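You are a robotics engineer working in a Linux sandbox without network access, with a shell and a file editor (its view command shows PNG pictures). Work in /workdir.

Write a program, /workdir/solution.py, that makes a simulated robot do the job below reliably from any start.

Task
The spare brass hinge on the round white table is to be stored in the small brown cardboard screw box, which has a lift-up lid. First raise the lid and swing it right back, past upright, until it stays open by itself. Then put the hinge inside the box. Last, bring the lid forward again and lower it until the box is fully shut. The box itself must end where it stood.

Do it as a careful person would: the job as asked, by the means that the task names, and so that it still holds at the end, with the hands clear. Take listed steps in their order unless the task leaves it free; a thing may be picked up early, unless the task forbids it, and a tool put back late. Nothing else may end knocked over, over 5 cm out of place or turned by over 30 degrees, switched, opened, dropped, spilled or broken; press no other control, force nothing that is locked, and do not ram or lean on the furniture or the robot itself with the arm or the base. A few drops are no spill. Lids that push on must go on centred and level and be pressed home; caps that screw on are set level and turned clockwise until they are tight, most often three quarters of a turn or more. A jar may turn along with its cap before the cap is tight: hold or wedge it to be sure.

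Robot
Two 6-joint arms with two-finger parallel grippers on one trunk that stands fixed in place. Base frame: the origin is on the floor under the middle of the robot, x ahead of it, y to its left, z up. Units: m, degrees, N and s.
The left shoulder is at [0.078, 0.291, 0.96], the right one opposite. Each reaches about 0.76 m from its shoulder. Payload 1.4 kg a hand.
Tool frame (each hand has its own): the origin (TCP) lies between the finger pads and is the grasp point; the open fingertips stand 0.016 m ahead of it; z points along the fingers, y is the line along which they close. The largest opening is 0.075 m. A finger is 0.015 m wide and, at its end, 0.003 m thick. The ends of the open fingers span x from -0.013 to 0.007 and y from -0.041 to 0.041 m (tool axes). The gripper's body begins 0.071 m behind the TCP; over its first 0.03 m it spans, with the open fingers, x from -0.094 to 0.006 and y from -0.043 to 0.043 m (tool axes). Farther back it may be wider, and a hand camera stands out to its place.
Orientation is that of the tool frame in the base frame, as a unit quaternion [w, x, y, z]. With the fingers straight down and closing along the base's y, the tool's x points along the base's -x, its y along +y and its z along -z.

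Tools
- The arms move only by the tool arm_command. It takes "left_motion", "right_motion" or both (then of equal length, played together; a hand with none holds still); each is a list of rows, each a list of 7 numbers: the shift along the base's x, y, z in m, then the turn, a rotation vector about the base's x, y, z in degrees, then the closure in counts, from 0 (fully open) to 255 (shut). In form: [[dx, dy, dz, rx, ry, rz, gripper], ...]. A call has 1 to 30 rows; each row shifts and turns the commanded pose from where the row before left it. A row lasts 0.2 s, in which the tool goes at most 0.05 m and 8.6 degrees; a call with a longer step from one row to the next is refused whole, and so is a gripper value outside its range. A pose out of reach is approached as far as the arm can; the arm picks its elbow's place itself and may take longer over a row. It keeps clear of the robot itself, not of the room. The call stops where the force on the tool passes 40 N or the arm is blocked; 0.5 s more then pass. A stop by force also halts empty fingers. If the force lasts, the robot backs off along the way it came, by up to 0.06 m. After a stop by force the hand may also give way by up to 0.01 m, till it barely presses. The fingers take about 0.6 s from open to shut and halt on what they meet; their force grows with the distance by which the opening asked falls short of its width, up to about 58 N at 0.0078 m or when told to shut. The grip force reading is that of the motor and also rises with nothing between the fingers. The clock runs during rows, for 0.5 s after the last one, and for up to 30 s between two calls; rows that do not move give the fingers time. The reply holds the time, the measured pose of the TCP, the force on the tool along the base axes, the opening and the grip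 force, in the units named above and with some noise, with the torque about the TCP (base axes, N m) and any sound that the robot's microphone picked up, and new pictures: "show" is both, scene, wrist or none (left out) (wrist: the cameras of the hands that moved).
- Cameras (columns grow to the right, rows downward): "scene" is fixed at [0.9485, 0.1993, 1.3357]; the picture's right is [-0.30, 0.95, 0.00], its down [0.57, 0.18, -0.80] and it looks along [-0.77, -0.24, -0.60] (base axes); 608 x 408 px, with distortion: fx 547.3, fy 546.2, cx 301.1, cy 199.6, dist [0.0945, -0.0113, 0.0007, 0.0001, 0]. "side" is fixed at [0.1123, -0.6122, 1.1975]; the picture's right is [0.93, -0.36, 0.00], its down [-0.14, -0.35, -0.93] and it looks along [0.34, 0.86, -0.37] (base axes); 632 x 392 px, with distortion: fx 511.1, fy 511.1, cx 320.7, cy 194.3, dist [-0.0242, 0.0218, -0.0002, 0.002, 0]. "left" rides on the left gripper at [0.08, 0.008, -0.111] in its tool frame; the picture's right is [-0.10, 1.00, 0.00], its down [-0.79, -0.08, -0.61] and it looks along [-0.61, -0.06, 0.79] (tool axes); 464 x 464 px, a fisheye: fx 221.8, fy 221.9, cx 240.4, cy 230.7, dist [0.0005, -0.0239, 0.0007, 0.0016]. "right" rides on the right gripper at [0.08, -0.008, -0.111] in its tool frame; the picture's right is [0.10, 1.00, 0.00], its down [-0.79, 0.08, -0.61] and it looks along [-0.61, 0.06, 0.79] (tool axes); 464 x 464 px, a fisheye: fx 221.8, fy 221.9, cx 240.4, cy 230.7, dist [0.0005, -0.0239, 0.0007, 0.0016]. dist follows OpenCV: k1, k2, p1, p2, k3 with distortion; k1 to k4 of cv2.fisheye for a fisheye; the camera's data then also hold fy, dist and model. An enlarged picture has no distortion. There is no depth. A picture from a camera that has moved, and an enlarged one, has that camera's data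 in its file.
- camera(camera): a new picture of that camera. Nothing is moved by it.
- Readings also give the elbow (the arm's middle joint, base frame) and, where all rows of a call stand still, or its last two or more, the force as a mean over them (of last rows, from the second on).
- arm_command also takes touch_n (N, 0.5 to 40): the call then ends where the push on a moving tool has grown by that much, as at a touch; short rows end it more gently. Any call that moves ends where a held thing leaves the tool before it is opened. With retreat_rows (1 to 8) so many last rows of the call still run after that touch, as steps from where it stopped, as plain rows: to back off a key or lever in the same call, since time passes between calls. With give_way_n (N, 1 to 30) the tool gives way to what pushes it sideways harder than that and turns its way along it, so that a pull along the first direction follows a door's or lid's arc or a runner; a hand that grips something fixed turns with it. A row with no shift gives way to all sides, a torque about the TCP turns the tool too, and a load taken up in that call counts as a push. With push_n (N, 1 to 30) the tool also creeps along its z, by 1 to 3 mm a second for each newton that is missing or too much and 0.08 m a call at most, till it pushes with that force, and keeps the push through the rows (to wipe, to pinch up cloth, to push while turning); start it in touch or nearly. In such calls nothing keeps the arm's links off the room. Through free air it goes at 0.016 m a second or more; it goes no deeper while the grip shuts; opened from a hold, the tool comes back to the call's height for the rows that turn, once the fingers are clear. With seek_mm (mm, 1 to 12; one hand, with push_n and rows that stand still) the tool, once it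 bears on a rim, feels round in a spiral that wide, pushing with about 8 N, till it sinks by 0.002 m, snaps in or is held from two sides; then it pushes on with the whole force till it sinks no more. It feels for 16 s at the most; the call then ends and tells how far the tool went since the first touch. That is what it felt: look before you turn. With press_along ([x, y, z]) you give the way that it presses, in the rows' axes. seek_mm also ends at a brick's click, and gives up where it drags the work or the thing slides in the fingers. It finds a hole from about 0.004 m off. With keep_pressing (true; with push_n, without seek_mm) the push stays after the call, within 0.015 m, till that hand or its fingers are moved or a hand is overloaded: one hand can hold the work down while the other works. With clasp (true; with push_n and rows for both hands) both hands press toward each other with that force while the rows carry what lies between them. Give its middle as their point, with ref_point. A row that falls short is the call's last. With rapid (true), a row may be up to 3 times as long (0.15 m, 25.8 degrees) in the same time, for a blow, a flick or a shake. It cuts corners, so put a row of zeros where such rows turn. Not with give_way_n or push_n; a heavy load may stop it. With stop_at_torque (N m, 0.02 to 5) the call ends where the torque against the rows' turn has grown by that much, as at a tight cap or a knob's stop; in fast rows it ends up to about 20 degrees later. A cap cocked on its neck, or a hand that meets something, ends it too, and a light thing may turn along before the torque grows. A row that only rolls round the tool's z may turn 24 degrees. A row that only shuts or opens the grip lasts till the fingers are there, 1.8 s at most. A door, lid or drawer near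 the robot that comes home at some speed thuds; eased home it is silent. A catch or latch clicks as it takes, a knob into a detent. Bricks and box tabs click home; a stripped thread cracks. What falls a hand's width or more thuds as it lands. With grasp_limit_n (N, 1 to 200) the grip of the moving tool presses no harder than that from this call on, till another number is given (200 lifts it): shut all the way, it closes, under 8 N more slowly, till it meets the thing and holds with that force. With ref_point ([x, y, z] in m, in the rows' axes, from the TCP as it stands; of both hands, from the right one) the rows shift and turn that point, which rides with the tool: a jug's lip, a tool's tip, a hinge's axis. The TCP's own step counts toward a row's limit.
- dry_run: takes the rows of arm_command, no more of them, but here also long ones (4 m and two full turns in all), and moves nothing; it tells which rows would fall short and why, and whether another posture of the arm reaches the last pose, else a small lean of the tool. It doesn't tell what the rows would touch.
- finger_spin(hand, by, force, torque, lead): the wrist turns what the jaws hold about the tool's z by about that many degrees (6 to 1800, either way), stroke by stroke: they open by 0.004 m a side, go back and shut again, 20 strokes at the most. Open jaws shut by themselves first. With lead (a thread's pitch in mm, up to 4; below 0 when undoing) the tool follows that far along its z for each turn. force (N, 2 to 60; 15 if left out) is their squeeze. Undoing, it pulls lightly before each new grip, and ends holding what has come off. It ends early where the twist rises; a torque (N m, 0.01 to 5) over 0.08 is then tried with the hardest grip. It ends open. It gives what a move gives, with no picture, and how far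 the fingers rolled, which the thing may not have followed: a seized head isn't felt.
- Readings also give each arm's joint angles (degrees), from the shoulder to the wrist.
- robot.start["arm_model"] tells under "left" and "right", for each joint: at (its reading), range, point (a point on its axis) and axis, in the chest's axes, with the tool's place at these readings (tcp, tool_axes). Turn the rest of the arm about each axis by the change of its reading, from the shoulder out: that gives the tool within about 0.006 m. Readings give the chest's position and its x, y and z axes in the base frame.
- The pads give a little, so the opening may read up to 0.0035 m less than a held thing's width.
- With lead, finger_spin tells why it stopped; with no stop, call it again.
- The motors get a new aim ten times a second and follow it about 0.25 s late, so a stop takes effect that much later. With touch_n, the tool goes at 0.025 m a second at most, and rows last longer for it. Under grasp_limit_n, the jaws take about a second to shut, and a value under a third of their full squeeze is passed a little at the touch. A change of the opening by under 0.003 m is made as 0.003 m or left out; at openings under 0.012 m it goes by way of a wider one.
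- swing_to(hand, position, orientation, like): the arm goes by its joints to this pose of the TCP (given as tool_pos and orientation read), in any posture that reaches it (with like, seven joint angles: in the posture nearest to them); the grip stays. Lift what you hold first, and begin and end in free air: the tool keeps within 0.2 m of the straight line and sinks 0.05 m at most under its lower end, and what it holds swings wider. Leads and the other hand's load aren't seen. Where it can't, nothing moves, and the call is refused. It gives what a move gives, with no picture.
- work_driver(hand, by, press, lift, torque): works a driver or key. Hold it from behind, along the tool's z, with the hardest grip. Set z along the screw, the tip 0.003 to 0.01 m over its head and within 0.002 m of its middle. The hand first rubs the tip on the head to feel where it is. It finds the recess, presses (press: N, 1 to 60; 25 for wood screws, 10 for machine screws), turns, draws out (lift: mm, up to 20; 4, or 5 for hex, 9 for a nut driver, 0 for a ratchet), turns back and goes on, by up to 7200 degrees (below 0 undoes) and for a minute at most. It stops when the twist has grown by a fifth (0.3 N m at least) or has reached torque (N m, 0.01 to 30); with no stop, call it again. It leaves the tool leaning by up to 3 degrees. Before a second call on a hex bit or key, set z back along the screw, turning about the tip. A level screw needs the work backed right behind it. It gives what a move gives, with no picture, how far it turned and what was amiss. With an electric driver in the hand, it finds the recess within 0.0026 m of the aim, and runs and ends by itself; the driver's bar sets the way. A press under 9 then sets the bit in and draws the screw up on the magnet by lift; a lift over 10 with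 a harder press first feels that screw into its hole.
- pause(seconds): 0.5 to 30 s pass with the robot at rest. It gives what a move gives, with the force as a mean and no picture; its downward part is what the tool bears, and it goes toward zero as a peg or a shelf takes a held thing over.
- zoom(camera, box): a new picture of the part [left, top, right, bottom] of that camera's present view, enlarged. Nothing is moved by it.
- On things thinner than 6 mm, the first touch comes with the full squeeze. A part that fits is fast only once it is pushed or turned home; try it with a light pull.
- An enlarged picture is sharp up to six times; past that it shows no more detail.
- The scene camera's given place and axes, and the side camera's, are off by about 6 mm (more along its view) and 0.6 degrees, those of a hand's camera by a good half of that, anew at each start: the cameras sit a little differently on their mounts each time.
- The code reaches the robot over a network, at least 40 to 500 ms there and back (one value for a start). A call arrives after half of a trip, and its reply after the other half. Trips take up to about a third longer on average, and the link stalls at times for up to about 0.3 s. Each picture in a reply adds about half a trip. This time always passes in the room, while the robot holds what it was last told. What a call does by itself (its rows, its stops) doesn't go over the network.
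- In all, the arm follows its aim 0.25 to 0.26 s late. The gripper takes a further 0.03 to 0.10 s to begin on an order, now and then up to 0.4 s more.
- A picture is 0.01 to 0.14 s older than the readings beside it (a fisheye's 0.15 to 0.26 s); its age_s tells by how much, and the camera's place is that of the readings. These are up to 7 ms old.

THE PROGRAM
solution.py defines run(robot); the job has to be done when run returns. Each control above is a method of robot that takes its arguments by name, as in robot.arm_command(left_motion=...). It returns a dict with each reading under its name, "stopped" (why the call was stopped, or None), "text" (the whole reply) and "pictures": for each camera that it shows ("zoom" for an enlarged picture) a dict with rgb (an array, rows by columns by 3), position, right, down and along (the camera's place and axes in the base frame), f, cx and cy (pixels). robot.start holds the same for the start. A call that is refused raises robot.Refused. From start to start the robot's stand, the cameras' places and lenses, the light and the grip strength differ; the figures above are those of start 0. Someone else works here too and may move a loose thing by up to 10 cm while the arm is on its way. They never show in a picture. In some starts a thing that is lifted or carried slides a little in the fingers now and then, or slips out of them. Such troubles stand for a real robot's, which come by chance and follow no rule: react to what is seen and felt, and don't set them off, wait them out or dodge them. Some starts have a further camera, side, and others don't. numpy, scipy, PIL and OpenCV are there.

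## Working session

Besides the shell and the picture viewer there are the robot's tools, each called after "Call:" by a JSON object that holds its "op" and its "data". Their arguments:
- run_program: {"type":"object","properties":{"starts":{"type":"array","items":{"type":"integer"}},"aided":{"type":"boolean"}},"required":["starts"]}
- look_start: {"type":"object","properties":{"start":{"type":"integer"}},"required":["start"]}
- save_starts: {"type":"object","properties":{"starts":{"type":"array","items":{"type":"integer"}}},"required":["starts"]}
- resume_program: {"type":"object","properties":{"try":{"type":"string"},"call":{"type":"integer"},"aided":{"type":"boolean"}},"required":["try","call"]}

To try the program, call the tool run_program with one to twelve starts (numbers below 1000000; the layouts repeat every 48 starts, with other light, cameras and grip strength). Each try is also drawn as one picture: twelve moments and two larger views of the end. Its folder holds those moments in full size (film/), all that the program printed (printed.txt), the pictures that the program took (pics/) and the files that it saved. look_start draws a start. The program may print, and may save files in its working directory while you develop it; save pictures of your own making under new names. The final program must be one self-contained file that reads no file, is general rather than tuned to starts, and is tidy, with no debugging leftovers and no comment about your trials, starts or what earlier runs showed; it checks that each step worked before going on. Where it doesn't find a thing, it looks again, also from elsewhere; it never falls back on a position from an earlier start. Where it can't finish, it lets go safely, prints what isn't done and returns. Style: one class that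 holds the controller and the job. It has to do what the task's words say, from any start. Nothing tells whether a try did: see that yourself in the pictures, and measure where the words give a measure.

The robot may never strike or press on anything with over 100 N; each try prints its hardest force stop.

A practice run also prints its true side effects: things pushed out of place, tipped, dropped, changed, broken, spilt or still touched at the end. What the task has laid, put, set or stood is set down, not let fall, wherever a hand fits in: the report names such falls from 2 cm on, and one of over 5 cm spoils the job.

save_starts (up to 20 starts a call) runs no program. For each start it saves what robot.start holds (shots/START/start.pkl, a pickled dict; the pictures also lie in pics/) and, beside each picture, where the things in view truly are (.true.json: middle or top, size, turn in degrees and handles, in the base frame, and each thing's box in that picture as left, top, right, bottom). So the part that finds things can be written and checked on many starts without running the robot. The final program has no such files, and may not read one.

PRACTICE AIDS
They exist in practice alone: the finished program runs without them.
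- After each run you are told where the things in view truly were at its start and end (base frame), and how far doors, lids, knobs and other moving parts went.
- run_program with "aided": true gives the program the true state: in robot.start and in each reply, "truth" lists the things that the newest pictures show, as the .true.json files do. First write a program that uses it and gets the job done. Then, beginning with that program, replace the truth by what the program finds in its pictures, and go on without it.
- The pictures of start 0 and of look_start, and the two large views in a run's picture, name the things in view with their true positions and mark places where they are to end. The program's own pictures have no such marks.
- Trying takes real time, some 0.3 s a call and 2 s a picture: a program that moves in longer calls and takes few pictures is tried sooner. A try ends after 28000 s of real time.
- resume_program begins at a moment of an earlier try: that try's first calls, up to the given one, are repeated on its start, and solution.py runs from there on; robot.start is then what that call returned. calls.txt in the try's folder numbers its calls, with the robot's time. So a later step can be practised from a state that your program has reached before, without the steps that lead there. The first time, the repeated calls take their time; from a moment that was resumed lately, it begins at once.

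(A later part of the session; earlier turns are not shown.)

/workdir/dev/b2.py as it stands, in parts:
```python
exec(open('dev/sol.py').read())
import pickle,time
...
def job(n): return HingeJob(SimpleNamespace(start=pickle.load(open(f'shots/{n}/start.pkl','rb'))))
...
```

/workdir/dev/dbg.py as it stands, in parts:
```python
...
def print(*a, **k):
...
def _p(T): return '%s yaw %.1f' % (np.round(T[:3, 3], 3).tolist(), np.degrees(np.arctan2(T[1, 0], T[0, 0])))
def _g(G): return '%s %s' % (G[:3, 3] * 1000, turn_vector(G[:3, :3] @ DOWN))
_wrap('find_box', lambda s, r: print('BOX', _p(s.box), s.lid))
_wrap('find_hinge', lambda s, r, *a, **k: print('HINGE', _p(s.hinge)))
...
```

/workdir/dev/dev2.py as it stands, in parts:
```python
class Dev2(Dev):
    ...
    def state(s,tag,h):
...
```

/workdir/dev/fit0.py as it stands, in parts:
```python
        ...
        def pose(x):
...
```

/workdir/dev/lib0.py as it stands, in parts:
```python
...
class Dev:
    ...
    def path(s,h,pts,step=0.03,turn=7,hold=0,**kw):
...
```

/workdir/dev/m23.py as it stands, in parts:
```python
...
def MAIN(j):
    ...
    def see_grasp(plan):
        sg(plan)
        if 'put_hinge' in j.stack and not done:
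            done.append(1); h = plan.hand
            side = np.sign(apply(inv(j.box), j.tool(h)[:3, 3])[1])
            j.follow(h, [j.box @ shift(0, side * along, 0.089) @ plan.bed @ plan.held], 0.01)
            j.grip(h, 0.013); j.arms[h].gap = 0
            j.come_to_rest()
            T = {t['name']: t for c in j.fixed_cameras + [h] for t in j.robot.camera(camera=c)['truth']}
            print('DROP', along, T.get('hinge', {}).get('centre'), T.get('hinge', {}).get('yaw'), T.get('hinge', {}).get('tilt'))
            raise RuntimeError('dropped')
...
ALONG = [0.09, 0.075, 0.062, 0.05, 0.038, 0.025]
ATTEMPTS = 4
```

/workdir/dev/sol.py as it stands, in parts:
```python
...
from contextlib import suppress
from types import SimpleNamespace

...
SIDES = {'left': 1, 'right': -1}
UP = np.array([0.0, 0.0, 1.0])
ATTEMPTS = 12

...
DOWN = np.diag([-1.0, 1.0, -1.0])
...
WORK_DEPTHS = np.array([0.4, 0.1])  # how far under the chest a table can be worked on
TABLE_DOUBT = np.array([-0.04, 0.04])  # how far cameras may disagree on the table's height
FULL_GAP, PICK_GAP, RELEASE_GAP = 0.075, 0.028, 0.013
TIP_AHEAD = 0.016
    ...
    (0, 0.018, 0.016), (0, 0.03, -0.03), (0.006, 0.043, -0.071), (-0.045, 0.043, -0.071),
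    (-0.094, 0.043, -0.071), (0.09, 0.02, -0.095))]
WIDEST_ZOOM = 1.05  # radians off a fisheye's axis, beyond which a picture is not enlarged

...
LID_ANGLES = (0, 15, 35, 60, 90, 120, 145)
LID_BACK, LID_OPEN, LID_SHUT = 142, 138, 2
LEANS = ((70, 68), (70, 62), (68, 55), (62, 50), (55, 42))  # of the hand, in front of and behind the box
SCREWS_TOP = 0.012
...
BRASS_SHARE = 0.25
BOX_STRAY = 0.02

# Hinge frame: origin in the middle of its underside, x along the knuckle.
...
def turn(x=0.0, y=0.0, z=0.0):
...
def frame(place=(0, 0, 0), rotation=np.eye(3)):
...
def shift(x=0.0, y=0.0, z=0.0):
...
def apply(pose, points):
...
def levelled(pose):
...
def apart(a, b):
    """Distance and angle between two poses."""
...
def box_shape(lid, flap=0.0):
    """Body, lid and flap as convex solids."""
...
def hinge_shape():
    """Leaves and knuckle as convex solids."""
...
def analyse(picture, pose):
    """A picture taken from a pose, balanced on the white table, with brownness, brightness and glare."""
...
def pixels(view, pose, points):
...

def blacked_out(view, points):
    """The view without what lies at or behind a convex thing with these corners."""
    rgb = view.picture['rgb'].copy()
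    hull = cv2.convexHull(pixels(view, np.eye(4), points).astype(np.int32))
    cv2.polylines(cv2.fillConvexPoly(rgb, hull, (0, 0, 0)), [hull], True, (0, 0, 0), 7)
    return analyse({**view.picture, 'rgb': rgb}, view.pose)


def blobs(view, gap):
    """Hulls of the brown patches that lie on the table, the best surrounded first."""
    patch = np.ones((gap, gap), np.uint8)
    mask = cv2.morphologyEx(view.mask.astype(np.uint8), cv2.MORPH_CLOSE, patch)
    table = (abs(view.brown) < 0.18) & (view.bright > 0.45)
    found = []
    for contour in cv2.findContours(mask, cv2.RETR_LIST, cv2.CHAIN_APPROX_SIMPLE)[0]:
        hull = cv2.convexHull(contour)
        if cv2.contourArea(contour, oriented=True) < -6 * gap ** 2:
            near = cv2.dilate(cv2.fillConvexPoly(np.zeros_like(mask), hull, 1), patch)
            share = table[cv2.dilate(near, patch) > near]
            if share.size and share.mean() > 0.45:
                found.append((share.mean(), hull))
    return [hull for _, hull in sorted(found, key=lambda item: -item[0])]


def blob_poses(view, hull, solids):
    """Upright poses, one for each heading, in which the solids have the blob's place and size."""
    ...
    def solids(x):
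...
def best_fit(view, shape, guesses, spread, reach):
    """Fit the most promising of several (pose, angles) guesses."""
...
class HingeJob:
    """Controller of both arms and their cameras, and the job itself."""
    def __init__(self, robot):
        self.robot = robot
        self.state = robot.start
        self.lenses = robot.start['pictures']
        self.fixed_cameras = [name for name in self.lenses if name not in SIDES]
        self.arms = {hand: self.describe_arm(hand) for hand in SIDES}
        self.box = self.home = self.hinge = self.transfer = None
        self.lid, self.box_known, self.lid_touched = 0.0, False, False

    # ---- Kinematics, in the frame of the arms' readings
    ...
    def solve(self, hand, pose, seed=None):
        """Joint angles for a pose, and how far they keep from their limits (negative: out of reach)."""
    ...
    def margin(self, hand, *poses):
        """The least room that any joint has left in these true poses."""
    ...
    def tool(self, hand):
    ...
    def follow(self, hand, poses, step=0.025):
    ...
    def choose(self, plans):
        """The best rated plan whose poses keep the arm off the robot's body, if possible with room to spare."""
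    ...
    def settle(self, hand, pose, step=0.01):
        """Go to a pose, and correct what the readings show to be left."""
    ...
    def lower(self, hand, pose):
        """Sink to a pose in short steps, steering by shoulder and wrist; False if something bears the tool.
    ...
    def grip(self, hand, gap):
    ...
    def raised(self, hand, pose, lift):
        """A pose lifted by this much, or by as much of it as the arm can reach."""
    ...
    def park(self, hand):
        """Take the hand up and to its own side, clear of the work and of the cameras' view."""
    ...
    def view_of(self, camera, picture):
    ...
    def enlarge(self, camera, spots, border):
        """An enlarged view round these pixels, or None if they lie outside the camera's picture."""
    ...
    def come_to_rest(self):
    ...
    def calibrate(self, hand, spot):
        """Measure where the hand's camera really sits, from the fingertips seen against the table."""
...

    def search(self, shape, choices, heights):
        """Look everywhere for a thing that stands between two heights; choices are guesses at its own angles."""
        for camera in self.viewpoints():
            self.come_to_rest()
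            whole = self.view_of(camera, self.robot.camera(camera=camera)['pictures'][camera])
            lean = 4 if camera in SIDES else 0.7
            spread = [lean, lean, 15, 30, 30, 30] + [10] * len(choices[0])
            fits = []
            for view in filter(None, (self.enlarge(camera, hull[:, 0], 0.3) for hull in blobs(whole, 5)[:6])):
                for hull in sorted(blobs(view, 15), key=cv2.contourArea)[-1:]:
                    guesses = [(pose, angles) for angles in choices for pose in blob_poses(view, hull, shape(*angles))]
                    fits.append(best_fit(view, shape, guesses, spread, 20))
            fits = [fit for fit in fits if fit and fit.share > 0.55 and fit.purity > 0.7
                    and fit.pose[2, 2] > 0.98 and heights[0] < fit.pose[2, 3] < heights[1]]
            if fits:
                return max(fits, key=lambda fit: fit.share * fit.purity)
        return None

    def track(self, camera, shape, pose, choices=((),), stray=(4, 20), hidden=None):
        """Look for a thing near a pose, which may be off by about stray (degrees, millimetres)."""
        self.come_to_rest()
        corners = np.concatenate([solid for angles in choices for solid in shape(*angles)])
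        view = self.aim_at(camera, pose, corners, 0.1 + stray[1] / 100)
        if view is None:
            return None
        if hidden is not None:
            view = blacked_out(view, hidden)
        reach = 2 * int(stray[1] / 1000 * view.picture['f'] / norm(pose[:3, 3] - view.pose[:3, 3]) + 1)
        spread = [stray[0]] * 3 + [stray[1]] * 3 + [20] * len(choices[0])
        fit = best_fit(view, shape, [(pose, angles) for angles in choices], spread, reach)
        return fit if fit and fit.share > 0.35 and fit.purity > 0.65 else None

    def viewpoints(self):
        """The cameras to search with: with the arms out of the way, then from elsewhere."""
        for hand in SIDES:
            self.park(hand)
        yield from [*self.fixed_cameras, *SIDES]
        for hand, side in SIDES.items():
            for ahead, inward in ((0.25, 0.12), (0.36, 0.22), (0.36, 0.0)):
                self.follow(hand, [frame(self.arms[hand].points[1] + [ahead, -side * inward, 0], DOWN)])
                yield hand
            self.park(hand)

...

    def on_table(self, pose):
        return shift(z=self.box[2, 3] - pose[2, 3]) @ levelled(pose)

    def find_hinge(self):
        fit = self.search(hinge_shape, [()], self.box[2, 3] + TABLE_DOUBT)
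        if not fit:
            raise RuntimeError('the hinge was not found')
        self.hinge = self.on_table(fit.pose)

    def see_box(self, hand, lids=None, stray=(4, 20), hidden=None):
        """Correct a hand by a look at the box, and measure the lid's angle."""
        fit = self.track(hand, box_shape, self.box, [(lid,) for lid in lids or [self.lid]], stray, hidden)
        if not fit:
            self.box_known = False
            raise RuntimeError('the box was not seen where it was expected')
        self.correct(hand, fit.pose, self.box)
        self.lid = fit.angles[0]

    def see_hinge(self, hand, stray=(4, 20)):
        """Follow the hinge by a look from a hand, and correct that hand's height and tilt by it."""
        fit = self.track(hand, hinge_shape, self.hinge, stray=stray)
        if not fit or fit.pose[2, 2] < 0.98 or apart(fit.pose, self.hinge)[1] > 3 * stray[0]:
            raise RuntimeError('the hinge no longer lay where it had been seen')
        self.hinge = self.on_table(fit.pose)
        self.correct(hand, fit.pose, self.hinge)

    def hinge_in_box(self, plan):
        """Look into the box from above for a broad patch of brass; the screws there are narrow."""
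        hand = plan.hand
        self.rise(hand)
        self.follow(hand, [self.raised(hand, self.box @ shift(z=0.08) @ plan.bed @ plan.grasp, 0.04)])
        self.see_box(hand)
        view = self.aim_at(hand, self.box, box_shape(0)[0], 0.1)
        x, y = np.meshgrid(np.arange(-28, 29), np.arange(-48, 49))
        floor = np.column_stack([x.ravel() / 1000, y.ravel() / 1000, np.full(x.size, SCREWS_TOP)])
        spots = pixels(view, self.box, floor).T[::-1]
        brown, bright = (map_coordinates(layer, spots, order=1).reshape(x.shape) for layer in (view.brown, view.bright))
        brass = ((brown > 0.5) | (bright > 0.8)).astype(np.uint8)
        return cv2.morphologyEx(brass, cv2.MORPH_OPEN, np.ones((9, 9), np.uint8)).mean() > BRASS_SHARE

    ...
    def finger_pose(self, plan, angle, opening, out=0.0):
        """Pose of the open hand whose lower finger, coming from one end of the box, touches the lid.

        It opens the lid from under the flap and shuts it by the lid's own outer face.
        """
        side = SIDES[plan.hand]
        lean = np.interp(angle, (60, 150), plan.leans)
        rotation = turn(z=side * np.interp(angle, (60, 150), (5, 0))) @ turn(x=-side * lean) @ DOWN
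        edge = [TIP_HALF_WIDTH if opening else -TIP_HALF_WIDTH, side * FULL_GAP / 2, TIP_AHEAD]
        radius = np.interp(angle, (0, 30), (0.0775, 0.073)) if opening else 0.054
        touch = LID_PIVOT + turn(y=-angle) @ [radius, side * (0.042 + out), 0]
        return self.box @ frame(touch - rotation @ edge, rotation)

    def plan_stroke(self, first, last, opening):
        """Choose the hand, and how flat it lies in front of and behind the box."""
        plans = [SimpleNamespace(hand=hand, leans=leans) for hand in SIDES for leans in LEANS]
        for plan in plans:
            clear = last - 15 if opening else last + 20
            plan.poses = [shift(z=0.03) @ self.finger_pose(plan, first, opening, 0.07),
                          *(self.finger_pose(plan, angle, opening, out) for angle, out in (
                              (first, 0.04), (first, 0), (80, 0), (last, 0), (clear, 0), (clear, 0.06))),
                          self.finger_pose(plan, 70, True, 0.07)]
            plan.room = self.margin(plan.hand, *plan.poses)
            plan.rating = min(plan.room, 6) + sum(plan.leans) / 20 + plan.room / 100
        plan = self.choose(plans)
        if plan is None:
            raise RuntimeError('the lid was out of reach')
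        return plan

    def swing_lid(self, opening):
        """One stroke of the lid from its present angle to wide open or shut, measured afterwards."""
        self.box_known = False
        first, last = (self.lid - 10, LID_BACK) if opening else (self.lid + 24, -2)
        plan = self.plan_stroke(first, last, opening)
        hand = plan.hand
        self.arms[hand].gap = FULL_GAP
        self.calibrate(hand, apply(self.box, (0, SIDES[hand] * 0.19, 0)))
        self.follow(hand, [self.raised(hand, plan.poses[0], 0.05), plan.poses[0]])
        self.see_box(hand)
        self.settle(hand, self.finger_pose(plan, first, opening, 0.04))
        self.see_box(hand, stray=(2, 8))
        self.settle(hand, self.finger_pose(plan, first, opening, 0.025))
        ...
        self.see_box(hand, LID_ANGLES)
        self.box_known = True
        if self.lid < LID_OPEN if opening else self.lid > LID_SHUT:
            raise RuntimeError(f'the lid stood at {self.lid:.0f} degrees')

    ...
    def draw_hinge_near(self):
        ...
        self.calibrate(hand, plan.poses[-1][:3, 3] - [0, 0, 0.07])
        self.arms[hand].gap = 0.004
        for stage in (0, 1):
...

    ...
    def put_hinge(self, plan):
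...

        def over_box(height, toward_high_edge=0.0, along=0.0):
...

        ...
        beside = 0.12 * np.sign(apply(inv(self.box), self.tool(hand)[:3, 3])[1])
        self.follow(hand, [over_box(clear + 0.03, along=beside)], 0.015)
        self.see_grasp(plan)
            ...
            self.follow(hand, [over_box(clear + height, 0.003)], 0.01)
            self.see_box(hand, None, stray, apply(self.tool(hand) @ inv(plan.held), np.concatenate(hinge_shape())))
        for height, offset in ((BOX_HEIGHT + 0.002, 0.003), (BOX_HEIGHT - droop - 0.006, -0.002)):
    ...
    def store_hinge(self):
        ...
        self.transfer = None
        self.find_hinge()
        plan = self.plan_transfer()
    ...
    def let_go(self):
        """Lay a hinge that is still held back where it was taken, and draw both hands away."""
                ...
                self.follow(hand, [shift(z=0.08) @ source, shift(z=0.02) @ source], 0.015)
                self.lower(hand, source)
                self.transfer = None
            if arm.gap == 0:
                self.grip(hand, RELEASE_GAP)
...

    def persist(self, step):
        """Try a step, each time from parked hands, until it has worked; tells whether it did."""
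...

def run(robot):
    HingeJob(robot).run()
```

```bash
cd /workdir; cp dev/sol.py dev/sol_v2.py; python - <<'E'
s=open('dev/sol.py').read()
def rep(a,b):
    global s
    assert s.count(a)==1,(s.count(a),a)
    s=s.replace(a,b)
def between(a,b,new):
    global s
    i=s.index(a); j=s.index(b,i); s=s[:i]+new+s[j:]
rep("ATTEMPTS = 12","ATTEMPTS = 15")
rep("BOX_STRAY = 0.02\n","BOX_DRIFT, BOX_ASTRAY = 0.012, 0.02  # so far off, the box is slid back; so far off, it is reported\n")
rep("FULL_GAP, PICK_GAP, RELEASE_GAP = 0.075, 0.028, 0.013","FULL_GAP, SLIDE_GAP, PICK_GAP, RELEASE_GAP, PULL_GAP = 0.075, 0.05, 0.028, 0.013, 0.004")
rep("self.arms[hand].gap = 0.004","self.arms[hand].gap = PULL_GAP")
rep("(-0.094, 0.043, -0.071), (0.09, 0.02, -0.095))]","(-0.094, 0.043, -0.071), (0.09, 0.02, -0.095), (0.05, 0.02, -0.02))]  # the last two: camera and its view")
between("def blacked_out(view, points):","def blobs(",'''def blacked_out(view, pose, solids):
    """The view without what lies at or behind these solids."""
    rgb = view.picture['rgb'].copy()
    for solid in solids:
        hull = cv2.convexHull(pixels(view, pose, solid).astype(np.int32))
        cv2.polylines(cv2.fillConvexPoly(rgb, hull, (0, 0, 0)), [hull], True, (0, 0, 0), 7)
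    return analyse({**view.picture, 'rgb': rgb}, view.pose)


''')
rep("""        self.box = self.home = self.hinge = self.transfer = None
        self.lid, self.box_known, self.lid_touched = 0.0, False, False
""","""        self.box = self.home = self.witness = self.hinge = self.transfer = None
        self.lid, self.lid_touched = 0.0, False
""")
between("    def search(self","    def track(self",'''    def search(self, shape, choices, heights, beside_box=False):
        """Look everywhere for a thing that stands between two heights; gives the camera that saw it and the fit.

        Choices are guesses at the shape's own angles.
        """
        for camera in self.viewpoints():
            self.come_to_rest()
            box = beside_box and self.track(camera, box_shape, self.box, [(self.lid,)])
            hidden = (box.pose, box_shape(*box.angles)) if box else (None, [])
            whole = self.view_of(camera, self.robot.camera(camera=camera)['pictures'][camera])
            lean = 4 if camera in SIDES else 0.7
            spread = [lean, lean, 15, 30, 30, 30] + [10] * len(choices[0])
            fits = []
            for patch in blobs(blacked_out(whole, *hidden), 5)[:6]:
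                view = self.enlarge(camera, patch[:, 0], 0.3)
                view = view and blacked_out(view, *hidden)
                for hull in sorted(blobs(view, 15), key=cv2.contourArea)[-1:] if view else ():
                    guesses = [(pose, angles) for angles in choices for pose in blob_poses(view, hull, shape(*angles))]
                    fits.append(best_fit(view, shape, guesses, spread, 20))
            fits = [fit for fit in fits if fit and fit.share > CLEAR_SHARE and fit.purity > 0.7
                    and fit.pose[2, 2] > 0.98 and heights[0] < fit.pose[2, 3] < heights[1]]
            if fits:
                return camera, max(fits, key=lambda fit: fit.share * fit.purity)
        return None, None

''')
rep("WIDEST_ZOOM = 1.05","CLEAR_SHARE = 0.55  # of an outline has to be seen to tell what a thing is\nWIDEST_ZOOM = 1.05")
rep("""        if hidden is not None:
            view = blacked_out(view, hidden)
""","""        if hidden:
            view = blacked_out(view, *hidden)
""")
between("            for ahead, inward in ((0.25","    def on_table(self",'''            for ahead, inward in ((0.25, 0.12), (0.33, 0.2), (0.35, 0.0)):
                with suppress(RuntimeError):
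                    self.follow(hand, [frame(self.arms[hand].points[1] + [ahead, -side * inward, -0.05], DOWN)])
                yield hand
            self.park(hand)

    def find_box(self):
        """Measure the box near its last place by the fixed camera that found it, or else search for it."""
        lids = [(lid,) for lid in (LID_ANGLES if self.lid_touched else [0])]
        fit = self.witness in self.fixed_cameras and self.track(self.witness, box_shape, self.box, lids, (2, 20))
        if not fit or fit.share < CLEAR_SHARE:
            self.witness, fit = self.search(box_shape, lids, self.state['chest position'][2] - WORK_DEPTHS)
            if not fit:
                raise RuntimeError('the box was not found')
            self.home = levelled(fit.pose)
        self.box, self.lid = self.on_table(fit.pose), fit.angles[0]

''')
rep("return shift(z=self.box[2, 3] - pose[2, 3]) @ levelled(pose)","return shift(z=self.home[2, 3] - pose[2, 3]) @ levelled(pose)")
rep("fit = self.search(hinge_shape, [()], self.box[2, 3] + TABLE_DOUBT)","fit = self.search(hinge_shape, [()], self.box[2, 3] + TABLE_DOUBT, beside_box=True)[1]")
rep("""            self.box_known = False
            raise RuntimeError('the box was not seen""","""            raise RuntimeError('the box was not seen""")
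rep("self.track(hand, hinge_shape, self.hinge, stray=stray)","self.track(hand, hinge_shape, self.hinge, stray=stray, hidden=(self.box, box_shape(self.lid)))")
rep("""        self.box_known = False
        first, last = (self.lid - 10, LID_BACK) if opening else (self.lid + 24, -2)
        plan = self.plan_stroke(first, last, opening)
""","""        lead, last = (-10, LID_BACK) if opening else (24, -2)
        plan = self.plan_stroke(self.lid + lead, last, opening)
""")
rep("""        self.see_box(hand)
        self.settle(hand, self.finger_pose(plan, first, opening, 0.04))
""","""        self.see_box(hand)
        first = lead + (self.lid if self.lid_touched else 0)
        self.settle(hand, self.finger_pose(plan, first, opening, 0.04))
""")
rep("        self.box_known = True\n","")
rep("self.follow(hand, [over_box(clear + 0.03, along=beside)], 0.015)","self.follow(hand, [shift(z=0.075) @ self.hinge @ plan.grasp, over_box(clear + 0.03, along=beside)], 0.015)")
rep("apply(self.tool(hand) @ inv(plan.held), np.concatenate(hinge_shape())))","(self.tool(hand) @ inv(plan.held), hinge_shape()))")
rep("""        self.transfer = None
        self.find_hinge()""","""        self.find_hinge()""")
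rep("""                self.lower(hand, source)
                self.transfer = None
""","""                self.lower(hand, source)
""")
between("    def persist(self, step):","def run(robot):",'''    def persist(self, step, attempts=ATTEMPTS):
        """Try a step, each time from parked hands and a new look at the box, until it has worked."""
        for _ in range(attempts):
            try:
                self.let_go()
                self.find_box()
                step()
                return True
            except (RuntimeError, self.robot.Refused) as mishap:
                print(f'Setback: {mishap}.')
        return False

    def slide_box_home(self):
        """If the open box has been pushed aside, slide it back by two fingers set inside an end wall."""
        if apart(self.box, self.home)[0] < BOX_DRIFT:
            return
        end = np.sign(apply(inv(self.box), self.home[:3, 3])[1])
        plans = []
        for hand, heading in itertools.product(SIDES, (90, -90)):
            poses = [box @ frame((0, end * along, height), turn(z=heading) @ DOWN) for box, along, height in (
                (self.box, 0.034, 0.12), (self.box, 0.034, 0.085), (self.box, 0.034, 0.052),
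                (self.home, 0.048, 0.052), (self.home, 0.04, 0.06), (self.home, 0.04, 0.11))]
            room = self.margin(hand, *poses)
            plans.append(SimpleNamespace(hand=hand, poses=poses, room=room, rating=room))
        plan = self.choose(plans)
        if plan is None:
            raise RuntimeError('the inside of the box was out of reach')
        self.calibrate(plan.hand, apply(self.box, (0, SIDES[plan.hand] * 0.19, 0)))
        self.arms[plan.hand].gap = SLIDE_GAP
        self.follow(plan.hand, [self.raised(plan.hand, plan.poses[0], 0.04), plan.poses[0]])
        self.see_box(plan.hand)
        self.settle(plan.hand, plan.poses[1])
        if self.lower(plan.hand, plan.poses[2]):
            self.follow(plan.hand, plan.poses[3:], 0.004)
        raise RuntimeError('the box had been pushed aside')

    def check_box(self):
        if apart(self.box, self.home)[0] > BOX_ASTRAY:
            raise RuntimeError('the box no longer stood in its place')

    def run(self):
        undone = ['opening the lid', 'putting the hinge in', 'shutting the lid', 'leaving the box where it stood']
        for step in (partial(self.swing_lid, opening=True), self.store_hinge,
                     partial(self.swing_lid, opening=False), self.check_box):
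            if not self.persist(step):
                break
            undone.pop(0)
            if step == self.store_hinge:
                self.persist(self.slide_box_home, attempts=4)
        if undone:
            with suppress(RuntimeError, self.robot.Refused):
                self.let_go()
        print('Not done: ' + ', '.join(undone) if undone else 'The hinge is in the shut box.')


''')
rep("from types import SimpleNamespace","from functools import partial\nfrom types import SimpleNamespace")
open('dev/sol.py','w').write(s)
d=open('dev/dbg.py').read()
d=d.replace("print('BOX', _p(s.box), s.lid))","print('BOX', _p(s.box), round(s.lid, 1), s.witness, 'off', np.round(apart(s.box, s.home) * [1000, 1], 1)))")
open('dev/dbg.py','w').write(d)
m=open('dev/m23.py').read()
m=m.replace("j.arms[h].gap = 0\n","j.grip(h, 0)\n").replace("ATTEMPTS = 4","")
open('dev/m23.py','w').write(m)
E
cat > dev/r5.py <<'E'
import sys;sys.path.insert(0,'dev')
from b2 import *
j=job(0)
print([round(j.margin(h,frame(j.arms[h].points[1]+[a,-s*i,-0.05],DOWN))) for h,s in SIDES.items() for a,i in ((0.25, 0.12), (0.33, 0.2), (0.35, 0.0))])
E
python dev/r5.py; cat dev/sol.py dev/dbg.py dev/m23.py > solution.py
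```

```text
[26, 14, 19, 26, 14, 19]
```

Call:
{"op": "run_program", "data": {"starts": [30,31,34], "aided": true}}

```text
start 30: the program ran to its end; ended at 376 s after 273 calls; force stops 0; side effects: none; picture: runs/034_start30/film.png
truly, at the start (base frame, m): screw box lid middle [0.372, -0.204, 0.771], turned to -0.0 degrees (shut 0.0, open 150.0); hinge middle [0.314, -0.351, 0.723], turned 45.0 degrees; brown screw box middle [0.375, -0.205, 0.745], turned 75.0 degrees; screw box flap middle [0.415, -0.216, 0.77], turned to 4.0 degrees (shut 90.0, open 0.0)
truly, at the end (base frame, m): screw box lid middle [0.371, -0.191, 0.771], turned to -0.0 degrees (shut 0.0, open 150.0); hinge middle [0.356, -0.207, 0.747], turned 165.0 degrees; brown screw box middle [0.374, -0.192, 0.745], turned 78.0 degrees; screw box flap middle [0.414, -0.201, 0.771], turned to 2.4 degrees (shut 90.0, open 0.0); wood screw middle [0.352, -0.219, 0.727], turned 78.0 degrees; wood screw middle [0.341, -0.221, 0.727], turned -104.0 degrees
truly, parts that move: screw box lid turns from 0 (shut) to 150 (open) degrees: -0 at the start, -0 to 150 on the way, -0 at the end; screw box flap turns from 90 (shut) to 0 (open) degrees: 4 at the start, 1.9 to 4 on the way, 2.4 at the end
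STROKE left (70, 68) 25
LID 144.0
DROP 0.09 [0.337, -0.288, 0.723] 159.0 0
Setback: dropped.
Setback: the right arm stopped: stopped in row 12 (right hand): the held thing left the tool; the commanded pose is now the measured one.
Setback: the box had been pushed aside.
Setback: the box had been pushed aside.
Setback: the box had been pushed aside.
Setback: the box had been pushed aside.
STROKE left (70, 68) 25
LID -0.3
The hinge is in the shut box.

start 31: the program ran to its end; ended at 298 s after 260 calls; force stops 0; side effects: none; picture: runs/034_start31/film.png
truly, at the start (base frame, m): screw box lid middle [0.358, 0.019, 0.771], turned to -0.0 degrees (shut 0.0, open 150.0); hinge middle [0.42, -0.126, 0.723], turned 90.0 degrees; brown screw box middle [0.36, 0.02, 0.745], turned 120.0 degrees; screw box flap middle [0.396, 0.041, 0.77], turned to 4.0 degrees (shut 90.0, open 0.0); mud kitchen frame middle [0.676, 0.221, 0.72], turned 121.0 degrees
truly, at the end (base frame, m): screw box lid middle [0.352, 0.024, 0.771], turned to -0.0 degrees (shut 0.0, open 150.0); hinge middle [0.343, 0.017, 0.735], turned -143.0 degrees; brown screw box middle [0.354, 0.025, 0.745], turned 127.0 degrees; long rail middle [0.465, -0.581, 0.83], turned 180.0 degrees; screw box flap middle [0.387, 0.05, 0.771], turned to 1.4 degrees (shut 90.0, open 0.0); long rail middle [0.48, -0.578, 0.81], turned -180.0 degrees; short rail middle [0.31, -0.7, 0.81], turned -179.0 degrees
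truly, parts that move: screw box lid turns from 0 (shut) to 150 (open) degrees: -0 at the start, -0 to 150 on the way, -0 at the end; screw box flap turns from 90 (shut) to 0 (open) degrees: 4 at the start, 0.3 to 4 on the way, 1.4 at the end
STROKE left (62, 50) 9
LID 149.9
DROP 0.075 [0.396, -0.065, 0.723] -147.0 0
Setback: dropped.
Setback: the lid was out of reach.
Setback: the lid was out of reach.
Setback: the lid was out of reach.
Setback: the lid was out of reach.
Setback: the lid was out of reach.
Setback: the lid was out of reach.
Setback: the lid was out of reach.
STROKE left (55, 42) 9
LID -0.2
The hinge is in the shut box.

start 34: the program ran to its end; ended at 207 s after 124 calls; force stops 0; side effects: none; picture: runs/034_start34/film.png
truly, at the start (base frame, m): screw box lid middle [0.358, 0.019, 0.771], turned to -0.0 degrees (shut 0.0, open 150.0); hinge middle [0.42, -0.126, 0.723], turned 90.0 degrees; brown screw box middle [0.36, 0.02, 0.745], turned 120.0 degrees; screw box flap middle [0.396, 0.041, 0.77], turned to 4.0 degrees (shut 90.0, open 0.0); mud kitchen frame middle [0.676, 0.221, 0.72], turned 121.0 degrees
truly, at the end (base frame, m): screw box lid middle [0.359, 0.02, 0.771], turned to -0.0 degrees (shut 0.0, open 150.0); hinge middle [0.359, -0.002, 0.745], turned -150.0 degrees; brown screw box middle [0.361, 0.022, 0.745], turned 121.0 degrees; long rail middle [0.465, -0.581, 0.83], turned 180.0 degrees; long rail middle [0.48, -0.578, 0.81], turned -180.0 degrees; screw box flap middle [0.397, 0.043, 0.771], turned to 1.4 degrees (shut 90.0, open 0.0); short rail middle [0.31, -0.7, 0.81], turned -179.0 degrees
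truly, parts that move: screw box lid turns from 0 (shut) to 150 (open) degrees: -0 at the start, -0 to 148.6 on the way, -0 at the end; screw box flap turns from 90 (shut) to 0 (open) degrees: 4 at the start, 0.3 to 4 on the way, 1.4 at the end
STROKE left (68, 55) 7
LID 148.4
DROP 0.038 [0.362, -0.009, 0.752] -151.0 36
Setback: dropped.
STROKE right (62, 50) 10
LID -0.4
The hinge is in the shut box.
```

```bash
cd /workdir; f() { sed 's/ lag \[[^]]*\]//' runs/034_start$1/verbose.txt | grep -v "fit#.*share 0.[0-4]" | cut -c1-190; }; f 30 | grep "^BOX\|TRUE let\|^HINGE\|^PLAN" | head -14; f 30 | sed -n '/BRASS True/,$p' | sed -n 6,40p; echo =======; f 31 | grep "^BOX\|TRUE let\|^HINGE\|^PLAN\|dry" | cut -c1-330 | head -18; grep dry runs/034_start31/verbose.txt | tail -2
```

```text
BOX [0.371, -0.2, 0.707] yaw -15.2 -0.9 scene off [0. 0.]
  TRUE let go lid [143.9] [2.0] box [[0.373, -0.205, 0.745], 76.0, 0] hinge [[0.314, -0.351, 0.723], 45.0, 0]
BOX [0.37, -0.201, 0.707] yaw -14.1 143.2 scene off [1.8 1.1]
HINGE [0.301, -0.357, 0.707] yaw 135.0
PLAN ('right', '[ 0.  0. 18.] [  0.   0. 180.]', array([ 11.8, -11.8, -89.4]), 43)
  TRUE let go lid [144.5] [2.0] box [[0.375, -0.197, 0.745], 74.0, 0] hinge [[0.337, -0.288, 0.723], 159.0, 0]
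BOX [0.371, -0.193, 0.707] yaw -16.0 144.1 scene off [7.6 0.9]
HINGE [0.346, -0.288, 0.707] yaw 69.3
PLAN ('right', '[ 0.  0. 18.] [0. 0. 0.]', array([-11.8, -11.8,  89.4]), 45)
  TRUE let go lid [148.9] [2.1] box [[0.386, -0.184, 0.745], 77.0, 0] hinge [[0.368, -0.2, 0.755], 140.0, 47]
BOX [0.382, -0.18, 0.707] yaw -13.6 147.7 scene off [23.6  1.6]
  TRUE let go lid [148.9] [2.1] box [[0.386, -0.184, 0.745], 77.0, 0] hinge [[0.368, -0.2, 0.755], 140.0, 47]
BOX [0.382, -0.18, 0.707] yaw -13.5 148.0 scene off [23.5  1.6]
  TRUE let go lid [149.3] [2.1] box [[0.381, -0.187, 0.745], 76.0, 0] hinge [[0.363, -0.203, 0.755], 141.0, 46]
   fit#30 box n=137 share 0.72 purity 1.00 [148.]
BOX [0.382, -0.18, 0.707] yaw -13.5 148.0 scene off [23.5  1.6]
   dry 1 ['every row is in reach']
CAL right [-2.3  0.1  2.7]
   go r t=209 [  0. -34. 120.] err [-0.4 -0.7 -0.4] [-0.1  0.  -0. ] Fz 0.3 gap 0.05
   fit#31 box n=87 share 0.62 purity 0.93 [148.5]
   corr right [ 3.8 -1.8 -1.7] [-1.1  0.3 -0.1] tot [-6.8  2.4 -8.6] [-0.  -3.6 -3.5]
   go r t=212 [  0. -34.  85.] err [-0.3 -0.6 -0.5] [-0.3  0.1  0.1] Fz 1.5 gap 0.05
   low -0.5,-0,29 0.1,-0,26 0.8,1,24 1.6,2,20 0.4,1,18 1.3,1,17 1.6,1,16 1.7,1,16 1.5,1,16 Fz 7.7
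Setback: the box had been pushed aside.
   go r t=225 [  2.  -32.3 123.1] err [-0.2 -0.4  0.8] [-0.2  0.3  0.2] Fz -2.5 gap 0.05
   go r t=226 [  1.9 -32.7 160. ] err [-0.8 -0.1  0.9] [0.1 0.1 0. ] Fz -2.7 gap 0.05
   go r t=231 [ -57.5 -199.1  293.3] err [0.2 0.9 1.8] [0.1 0.1 0. ] Fz -1.3 gap 0.05
  TRUE let go lid [149.3] [2.1] box [[0.381, -0.187, 0.745], 76.0, 0] hinge [[0.363, -0.203, 0.755], 141.0, 46]
   fit#32 box n=139 share 0.73 purity 0.97 [147.9]
BOX [0.377, -0.183, 0.707] yaw -13.7 147.9 scene off [18.7  1.4]
   dry 1 ['every row is in reach']
CAL right [-2.3  0.1  2.7]
   go r t=238 [  0. -34. 120.] err [-0.2  0.6 -0.4] [0.2 0.2 0.1] Fz 1.7 gap 0.05
   fit#33 box n=87 share 0.72 purity 0.94 [149.]
   corr right [-0.7  0.1  0.6] [-0.  -0.3  0. ] tot [-7.5  2.6 -8. ] [-0.1 -3.9 -3.5]
   go r t=241 [  0. -34.  85.] err [-0.3 -0.3 -0.5] [-0.1  0.3  0. ] Fz 1.7 gap 0.05
   low -0.1,-0,29 -0.2,-0,27 -0.3,-0,24 0.5,1,23 2.4,1,20 2.3,2,20 2.4,1,20 2.0,1,20 1.6,1,19 2.7,1,17 2.3,1,17 2.0,1,17 2.1,1,16 2.2,1,16 2.0,1,15 1.9,0,15 Fz 12.3
Setback: the box had been pushed aside.
   go r t=262 [  3.  -32.1 121.5] err [-0.1  0.8  1. ] [-0.   0.2  0.1] Fz -1.9 gap 0.05
   go r t=263 [  2.9 -31.3 160. ] err [ 0.3 -0.3  1.5] [ 0. -0.  0.] Fz -2.7 gap 0.05
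   go r t=268 [ -52.7 -195.1  293.3] err [-0.5  0.1  1.5] [ 0.  -0.1 -0.1] Fz -2.1 gap 0.05
  TRUE let go lid [150.0] [2.2] box [[0.378, -0.19, 0.745], 76.0, 0] hinge [[0.36, -0.206, 0.754], 153.0, 40]
   fit#34 box n=137 share 0.72 purity 0.99 [149.]
BOX [0.374, -0.185, 0.707] yaw -14.0 149.0 scene off [15.6  1.2]
   dry 1 ['every row is in reach']
CAL right [-2.3  0.1  2.7]
   go r t=275 [  0. -34. 120.] err [-1.4  0.2  0. ] [0.  0.3 0.2] Fz 1.0 gap 0.05
   fit#35 box n=84 share 0.71 purity 0.91 [149.7]
   corr right [-0.  -0.  -0.5] [-0.1  0.1  0.1] tot [-7.6  2.6 -8.5] [-0.2 -3.8 -3.4]
=======
BOX [0.359, 0.013, 0.72] yaw 30.9 -0.4 scene off [0. 0.]
   dry 1 ['every row is in reach']
  TRUE let go lid [148.5] [0.3] box [[0.359, 0.019, 0.745], 121.0, 0] hinge [[0.42, -0.126, 0.723], 90.0, 0]
BOX [0.36, 0.012, 0.72] yaw 31.6 148.6 scene off [1.9 0.7]
HINGE [0.427, -0.146, 0.72] yaw 0.4
   dry 1 ['every row is in reach']
PLAN ('right', '[ 0.  0. 18.] [0. 0. 0.]', array([-11.8, -11.8,  89.4]), 33)
  TRUE let go lid [148.9] [0.3] box [[0.355, 0.025, 0.745], 123.0, 0] hinge [[0.396, -0.065, 0.723], -147.0, 0]
BOX [0.355, 0.018, 0.72] yaw 33.4 148.3 scene off [5.8 2.6]
HINGE [0.407, -0.063, 0.72] yaw 123.5
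   dry 1 ['every row is in reach']
PLAN ('right', '[ 0.  0. 18.] [0. 0. 0.]', array([-11.8, -11.8,  89.4]), 35)
  TRUE let go lid [150.0] [0.7] box [[0.354, 0.03, 0.745], 124.0, 0] hinge [[0.342, 0.023, 0.735], -146.0, 0]
BOX [0.353, 0.023, 0.72] yaw 35.1 149.9 scene off [11.6  4.2]
  TRUE let go lid [150.0] [0.7] box [[0.354, 0.03, 0.745], 124.0, 0] hinge [[0.342, 0.023, 0.735], -146.0, 0]
BOX [0.353, 0.023, 0.72] yaw 35.2 149.6 scene off [11.8  4.4]
   dry 4 ["left hand would fall short: row 8, 9, 10, 11, 15, 17 (row 8: the arm would meet the robot's body; short by 0.0", "left hand would fall short: row 9, 10, 11, 12, 16, 17, 18, 19 (ro
  TRUE let go lid [150.0] [0.7] box [[0.354, 0.03, 0.745], 124.0, 0] hinge [[0.342, 0.023, 0.735], -146.0, 0]
   dry 4 ["left hand would fall short: row 8, 9, 10, 15, 17 (row 8: the arm would meet the robot's body; short by 0.016 m", "left hand would fall short: row 9, 10, 11, 12, 16, 17, 18, 19 (row 9: the arm would meet the robot's body; sho", "left hand would fall short: row 11 (row 11: the arm would meet the robot's body; short by 0.006 m and 0.0 degr"]
   dry 3 ["left hand would fall short: row 8, 9, 10, 11, 15, 17 (row 8: the arm would meet the robot's body; short by 0.0", "left hand would fall short: row 9, 10, 11, 12, 16, 17, 18, 19 (row 9: the arm would meet the robot's body; sho", 'every row is in reach']
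```

```bash
cd /workdir; f() { sed 's/ lag \[[^]]*\]//' runs/034_start$1/verbose.txt | grep -v "fit#.*share 0.[0-3]" | cut -c1-190; }; f 31 | sed -n '/^HINGE \[0.407/,/TRUE put/p' | grep -v corr; f 30 | sed -n '/^HINGE \[0.346/,/^Setback/p' | grep -v corr | tail -14
```

```text
HINGE [0.407, -0.063, 0.72] yaw 123.5
   dry 1 ['every row is in reach']
PLAN ('right', '[ 0.  0. 18.] [0. 0. 0.]', array([-11.8, -11.8,  89.4]), 35)
CAL right [0.7 1.3 3.2]
   go r t=146 [ -4.7   0.  137.4] err [ 2.6  1.4 -2.1] [ 0.1 -0.3 -0. ] Fz 0.5 gap 0.013
   fit#24 box n=128 share 0.84 purity 0.95 [149.6]
   BRASS False
   keep#25
   go r t=149 [ -1.2 -96.3 118. ] err [ 1.9 -1.1 -1.4] [-0.2  0.3 -0.3] Fz -0.2 gap 0.0281
   fit#26 hinge n=147 share 0.77 purity 0.96 []
   go r t=152 [   0.6 -102.3   68. ] err [-0.9 -0.8 -1.3] [-0.4  0.2  0.1] Fz 1.8 gap 0.0281
   fit#27 hinge n=173 share 0.77 purity 1.00 []
   go r t=155 [   1.2 -101.4   38. ] err [-0.4 -0.5 -2.8] [-0.3  0.3 -0.1] Fz 1.9 gap 0.0281
   fit#28 hinge n=159 share 0.71 purity 0.99 []
   low 0.9,-1,20 -1.9,-1,16 -1.7,-0,12 -0.7,-0,11 2.8,0,11 2.6,0,11 1.0,0,10 1.0,0,9 1.0,-0,8 0.2,-1,7 0.0,-1,6 0.1,-1,5 0.1,-1,5 0.2,-1,4 0.3,-1,4 0.4,-1,4 Fz 12.7
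   go r t=178 [   0.9 -100.7   58. ] err [-4.   0.4 -5.3] [-0.   1.1 -0.1] Fz -2.3 gap 0.0059
   fit#29 hinge n=161 share 0.69 purity 0.97 []
HELD [-3.8  2.  18.3] [0.2 0.5 0.5] 0.0059
  TRUE picked lid [149.6] [0.6] box [[0.354, 0.03, 0.745], 124.0, 0] hinge [[0.393, -0.064, 0.757], -148.0, 1]
   go r t=182 [  -6.6 -123.8  105. ] err [-2.6 -0.3 -5.6] [-0.2  0.7 -0.2] Fz -1.8 gap 0.0059
   fit#30 hinge n=180 share 0.75 purity 0.99 []
HELD [-4.1  1.4 18.2] [1.4 0.3 0.3] 0.0059
   go r t=187 [ -3.   -4.1 107.2] err [-3.3  0.1 -4.4] [-0.   0.5  0.1] Fz 0.0 gap 0.0059
   fit#31 box n=111 share 0.70 purity 0.98 [149.8]
   go r t=190 [-3.  -4.1 93.2] err [ 0.1  0.3 -2.8] [0.2 0.2 0. ] Fz 0.7 gap 0.0059
   fit#32 box n=111 share 0.64 purity 0.97 [150.2]
   low -1.1,-0,17 -0.5,0,14 -1.5,0,9 -2.2,-0,6 1.3,1,4 0.1,1,1 Fz 0.6
   low 4.0,0,17 0.7,-1,15 0.7,-0,15 0.3,-0,11 -1.4,-1,6 -0.8,-0,4 -1.5,-1,1 Fz 0.0
   low -0.6,2,16 0.1,1,15 0.3,1,12 -1.8,-1,5 -0.8,-0,3 -1.2,-0,0 Fz 1.3
   go r t=215 [-15.6  -3.   91.4] err [-4.1 -0.8 -5.4] [-0.5  1.  -0.2] Fz -2.8 gap 0.0129
   go r t=217 [-19.7  -3.8 160. ] err [-0.4  0.9 -2. ] [-0.1  0.2  0.1] Fz -2.3 gap 0.0129
  TRUE put lid [150.0] [0.7] box [[0.354, 0.03, 0.745], 124.0, 0] hinge [[0.342, 0.023, 0.735], -146.0, 0]
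   fit#23 hinge n=167 share 0.74 purity 1.00 []
   go r t=150 [  0.8 -93.   38. ] err [-3.3  0.5 -0.4] [0.  0.5 0.1] Fz 2.3 gap 0.028
   fit#24 hinge n=159 share 0.71 purity 0.99 []
   low -2.8,-1,24 -1.0,-0,24 -0.0,0,21 -0.2,0,18 0.2,0,16 0.2,-0,16 -0.1,-2,14 -0.8,-3,12 -0.5,-2,12 -0.6,-3,11 -0.4,-2,11 0.0,-2,11 0.3,-2,10 Fz 13.6
   go r t=169 [  0.6 -91.5  58. ] err [-2.1  1.2  0.8] [ 0.3  0.1 -0.2] Fz -1.8 gap 0.0059
   fit#25 hinge n=179 share 0.75 purity 0.98 []
HELD [ 0.6  0.9 18.2] [-1.9  0.8  0.7] 0.0059
  TRUE picked lid [145.0] [2.0] box [[0.386, -0.184, 0.745], 77.0, 0] hinge [[0.335, -0.286, 0.765], 159.0, 3]
   go r t=173 [  -5.5 -119.4  105.3] err [-3.4  1.7 -0.1] [0.5 0.4 0.3] Fz -1.6 gap 0.0059
   fit#26 hinge n=179 share 0.77 purity 0.98 []
HELD [ 0.6  0.2 17.9] [-0.6  0.4  0.4] 0.0059
   go r t=178 [ -1.8   0.6 107.1] err [-3.  -9.  -0.2] [0.3 0.2 0. ] Fz -0.8 gap 0.0
   FAIL put_hinge the right arm stopped: stopped in row 12 (right hand): the held thing left the tool; the commanded pose is now the measured one
Setback: the right arm stopped: stopped in row 12 (right hand): the held thing left the tool; the commanded pose is now the measured one.
```

```bash
cd /workdir; python - <<'E'
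s=open('dev/sol.py').read()
def rep(a,b):
    global s
    assert s.count(a)==1,(s.count(a),a)
    s=s.replace(a,b)
rep("rotation = turn(z=side * np.interp(angle, (60, 150), (5, 0))) @ turn(x=-side * lean) @ DOWN","rotation = turn(z=np.interp(angle, (60, 150), (side * 5, plan.slant))) @ turn(x=-side * lean) @ DOWN")
rep("plans = [SimpleNamespace(hand=hand, leans=leans) for hand in SIDES for leans in LEANS]","plans = [SimpleNamespace(hand=hand, leans=leans, slant=slant)\n                 for hand, leans, slant in itertools.product(SIDES, LEANS, (0, -12, 12))]")
rep("plan.rating = min(plan.room, 6) + sum(plan.leans) / 20 + plan.room / 100","plan.rating = min(plan.room, 6) + sum(plan.leans) / 20 + plan.room / 100 - abs(plan.slant) / 10")
open('dev/sol.py','w').write(s)
E
cat > dev/r6.py <<'E'
import sys;sys.path.insert(0,'dev')
from b2 import *
HingeJob.choose=lambda s,plans: plans
j=job(2)
for d in ((0,0,0),(-.015,0,8),(-.015,0,-8)):
    j.box=frame((.36+d[0],.02+d[1],.715),turn(z=30+d[2])); print(d)
    P=j.plan_stroke(174,-2,False)
    for h in SIDES:
        for sl in (0,-12):
            out=[]
            for p in P:
                if p.hand==h and p.slant==sl:
                    Q=np.array([j.solve(h,x,j.arms[h].rest)[0] for x in p.poses]); lo,hi=j.arms[h].limits.T
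                    M=np.minimum(Q-lo,hi-Q); k=np.unravel_index(M.argmin(),M.shape)
                    out.append('%s r%d(p%d j%d) e%d'%(p.leans,p.room,k[0],k[1],Q[:,2].max()))
            print(' ',h[0],sl,' | '.join(out))
E
python dev/r6.py
```

```text
(0, 0, 0)
  l 0 (70, 68) r-211(p0 j2) e171 | (70, 62) r-3(p0 j2) e178 | (68, 55) r1(p0 j2) e173 | (62, 50) r5(p0 j2) e169 | (55, 42) r13(p0 j2) e161
  l -12 (70, 68) r-3(p1 j3) e174 | (70, 62) r0(p6 j3) e172 | (68, 55) r6(p6 j3) e167 | (62, 50) r11(p0 j2) e163 | (55, 42) r15(p6 j2) e159
  r 0 (70, 68) r-7(p7 j3) e97 | (70, 62) r-6(p7 j3) e101 | (68, 55) r-1(p7 j3) e104 | (62, 50) r6(p7 j3) e106 | (55, 42) r13(p7 j3) e107
  r -12 (70, 68) r-3(p7 j3) e115 | (70, 62) r-2(p7 j3) e117 | (68, 55) r2(p7 j3) e118 | (62, 50) r9(p7 j3) e118 | (55, 42) r16(p7 j3) e117
(-0.015, 0, 8)
  l 0 (70, 68) r-211(p7 j2) e174 | (70, 62) r-211(p7 j2) e174 | (68, 55) r-17(p6 j3) e179 | (62, 50) r0(p7 j2) e174 | (55, 42) r5(p6 j2) e169
  l -12 (70, 68) r-211(p7 j2) e174 | (70, 62) r-25(p6 j3) e179 | (68, 55) r-17(p6 j3) e178 | (62, 50) r1(p7 j2) e173 | (55, 42) r5(p6 j2) e169
  r 0 (70, 68) r-90(p7 j3) e87 | (70, 62) r-90(p7 j3) e92 | (68, 55) r-90(p7 j3) e97 | (62, 50) r-10(p7 j3) e99 | (55, 42) r0(p7 j3) e103
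  r -12 (70, 68) r-90(p7 j3) e104 | (70, 62) r-90(p7 j3) e107 | (68, 55) r-90(p6 j3) e110 | (62, 50) r-7(p7 j3) e111 | (55, 42) r2(p7 j3) e112
(-0.015, 0, -8)
  l 0 (70, 68) r-15(p1 j3) e179 | (70, 62) r-2(p0 j2) e177 | (68, 55) r2(p0 j2) e172 | (62, 50) r6(p0 j2) e168 | (55, 42) r13(p0 j2) e161
  l -12 (70, 68) r3(p0 j2) e171 | (70, 62) r6(p0 j2) e168 | (68, 55) r10(p0 j2) e164 | (62, 50) r13(p0 j2) e161 | (55, 42) r18(p0 j2) e156
  r 0 (70, 68) r18(p5 j4) e118 | (70, 62) r18(p5 j4) e120 | (68, 55) r20(p5 j4) e120 | (62, 50) r26(p6 j4) e120 | (55, 42) r33(p6 j4) e120
  r -12 (70, 68) r18(p5 j4) e135 | (70, 62) r18(p5 j4) e134 | (68, 55) r20(p5 j4) e133 | (62, 50) r26(p6 j4) e132 | (55, 42) r33(p6 j4) e129
```

```bash
cd /workdir; python - <<'E'
s=open('dev/sol.py').read()
def rep(a,b):
    global s
    assert s.count(a)==1,(s.count(a),a)
    s=s.replace(a,b)
rep("rotation = turn(z=np.interp(angle, (60, 150), (side * 5, plan.slant))) @ turn(x=-side * lean) @ DOWN","rotation = turn(z=side * np.interp(angle, (60, 150), (5, 0))) @ turn(x=-side * lean) @ DOWN")
rep("plans = [SimpleNamespace(hand=hand, leans=leans, slant=slant)\n                 for hand, leans, slant in itertools.product(SIDES, LEANS, (0, -12, 12))]","plans = [SimpleNamespace(hand=hand, leans=leans) for hand in SIDES for leans in LEANS]")
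rep(" - abs(plan.slant) / 10","")
rep("self.finger_pose(plan, 70, True, 0.07)]","self.finger_pose(SimpleNamespace(hand=plan.hand, leans=(50, 50)), 60, True, 0.07)]")
rep("(62, 50), (55, 42))  # of the hand, in front of and behind the box","(62, 50), (55, 42), (50, 36))  # of the hand, before and behind the box")
open('dev/sol.py','w').write(s)
E
cat > dev/r6.py <<'E'
import sys;sys.path.insert(0,'dev')
from b2 import *
HingeJob.choose=lambda s,plans: plans
j=job(2)
for d in ((0,0,0),(-.015,0,8),(-.015,0,-8),(0.05,.05,5)):
    j.box=frame((.36+d[0],.02+d[1],.715),turn(z=30+d[2])); print(d)
    P=j.plan_stroke(174,-2,False)
    for h in SIDES:
            out=[]
            for p in P:
                if p.hand==h:
                    Q=np.array([j.solve(h,x,j.arms[h].rest)[0] for x in p.poses]); lo,hi=j.arms[h].limits.T
                    M=np.minimum(Q-lo,hi-Q); k=np.unravel_index(M.argmin(),M.shape)
                    out.append('r%d(p%d j%d) e%d'%(p.room,k[0],k[1],Q[:,2].max()))
            print(' ',h[0],' | '.join(out))
E
python dev/r6.py
```

```text
(0, 0, 0)
  l r-211(p0 j2) e171 | r-3(p0 j2) e178 | r1(p0 j2) e173 | r5(p0 j2) e169 | r13(p0 j2) e161 | r19(p6 j2) e155
  r r1(p6 j3) e97 | r1(p6 j3) e101 | r6(p6 j3) e104 | r15(p6 j3) e106 | r15(p7 j3) e107 | r15(p7 j3) e108
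(-0.015, 0, 8)
  l r-208(p0 j2) e174 | r-210(p0 j2) e174 | r-17(p6 j3) e176 | r1(p6 j2) e173 | r5(p6 j2) e169 | r9(p6 j2) e165
  r r-90(p6 j3) e87 | r-90(p6 j3) e92 | r-90(p6 j3) e97 | r-3(p6 j3) e99 | r2(p7 j3) e103 | r2(p7 j3) e104
(-0.015, 0, -8)
  l r-15(p1 j3) e179 | r-2(p0 j2) e177 | r2(p0 j2) e172 | r6(p0 j2) e168 | r13(p0 j2) e161 | r18(p0 j2) e156
  r r18(p5 j4) e118 | r18(p5 j4) e120 | r20(p5 j4) e120 | r26(p6 j4) e120 | r33(p6 j4) e120 | r35(p7 j3) e119
(0.05, 0.05, 5)
  l r-11(p1 j3) e176 | r0(p0 j2) e174 | r5(p0 j2) e169 | r9(p0 j2) e165 | r16(p0 j2) e158 | r22(p0 j2) e152
  r r-90(p6 j2) e62 | r-90(p6 j2) e68 | r-90(p6 j2) e73 | r-90(p6 j2) e76 | r-90(p4 j2) e78 | r-90(p5 j2) e80
```

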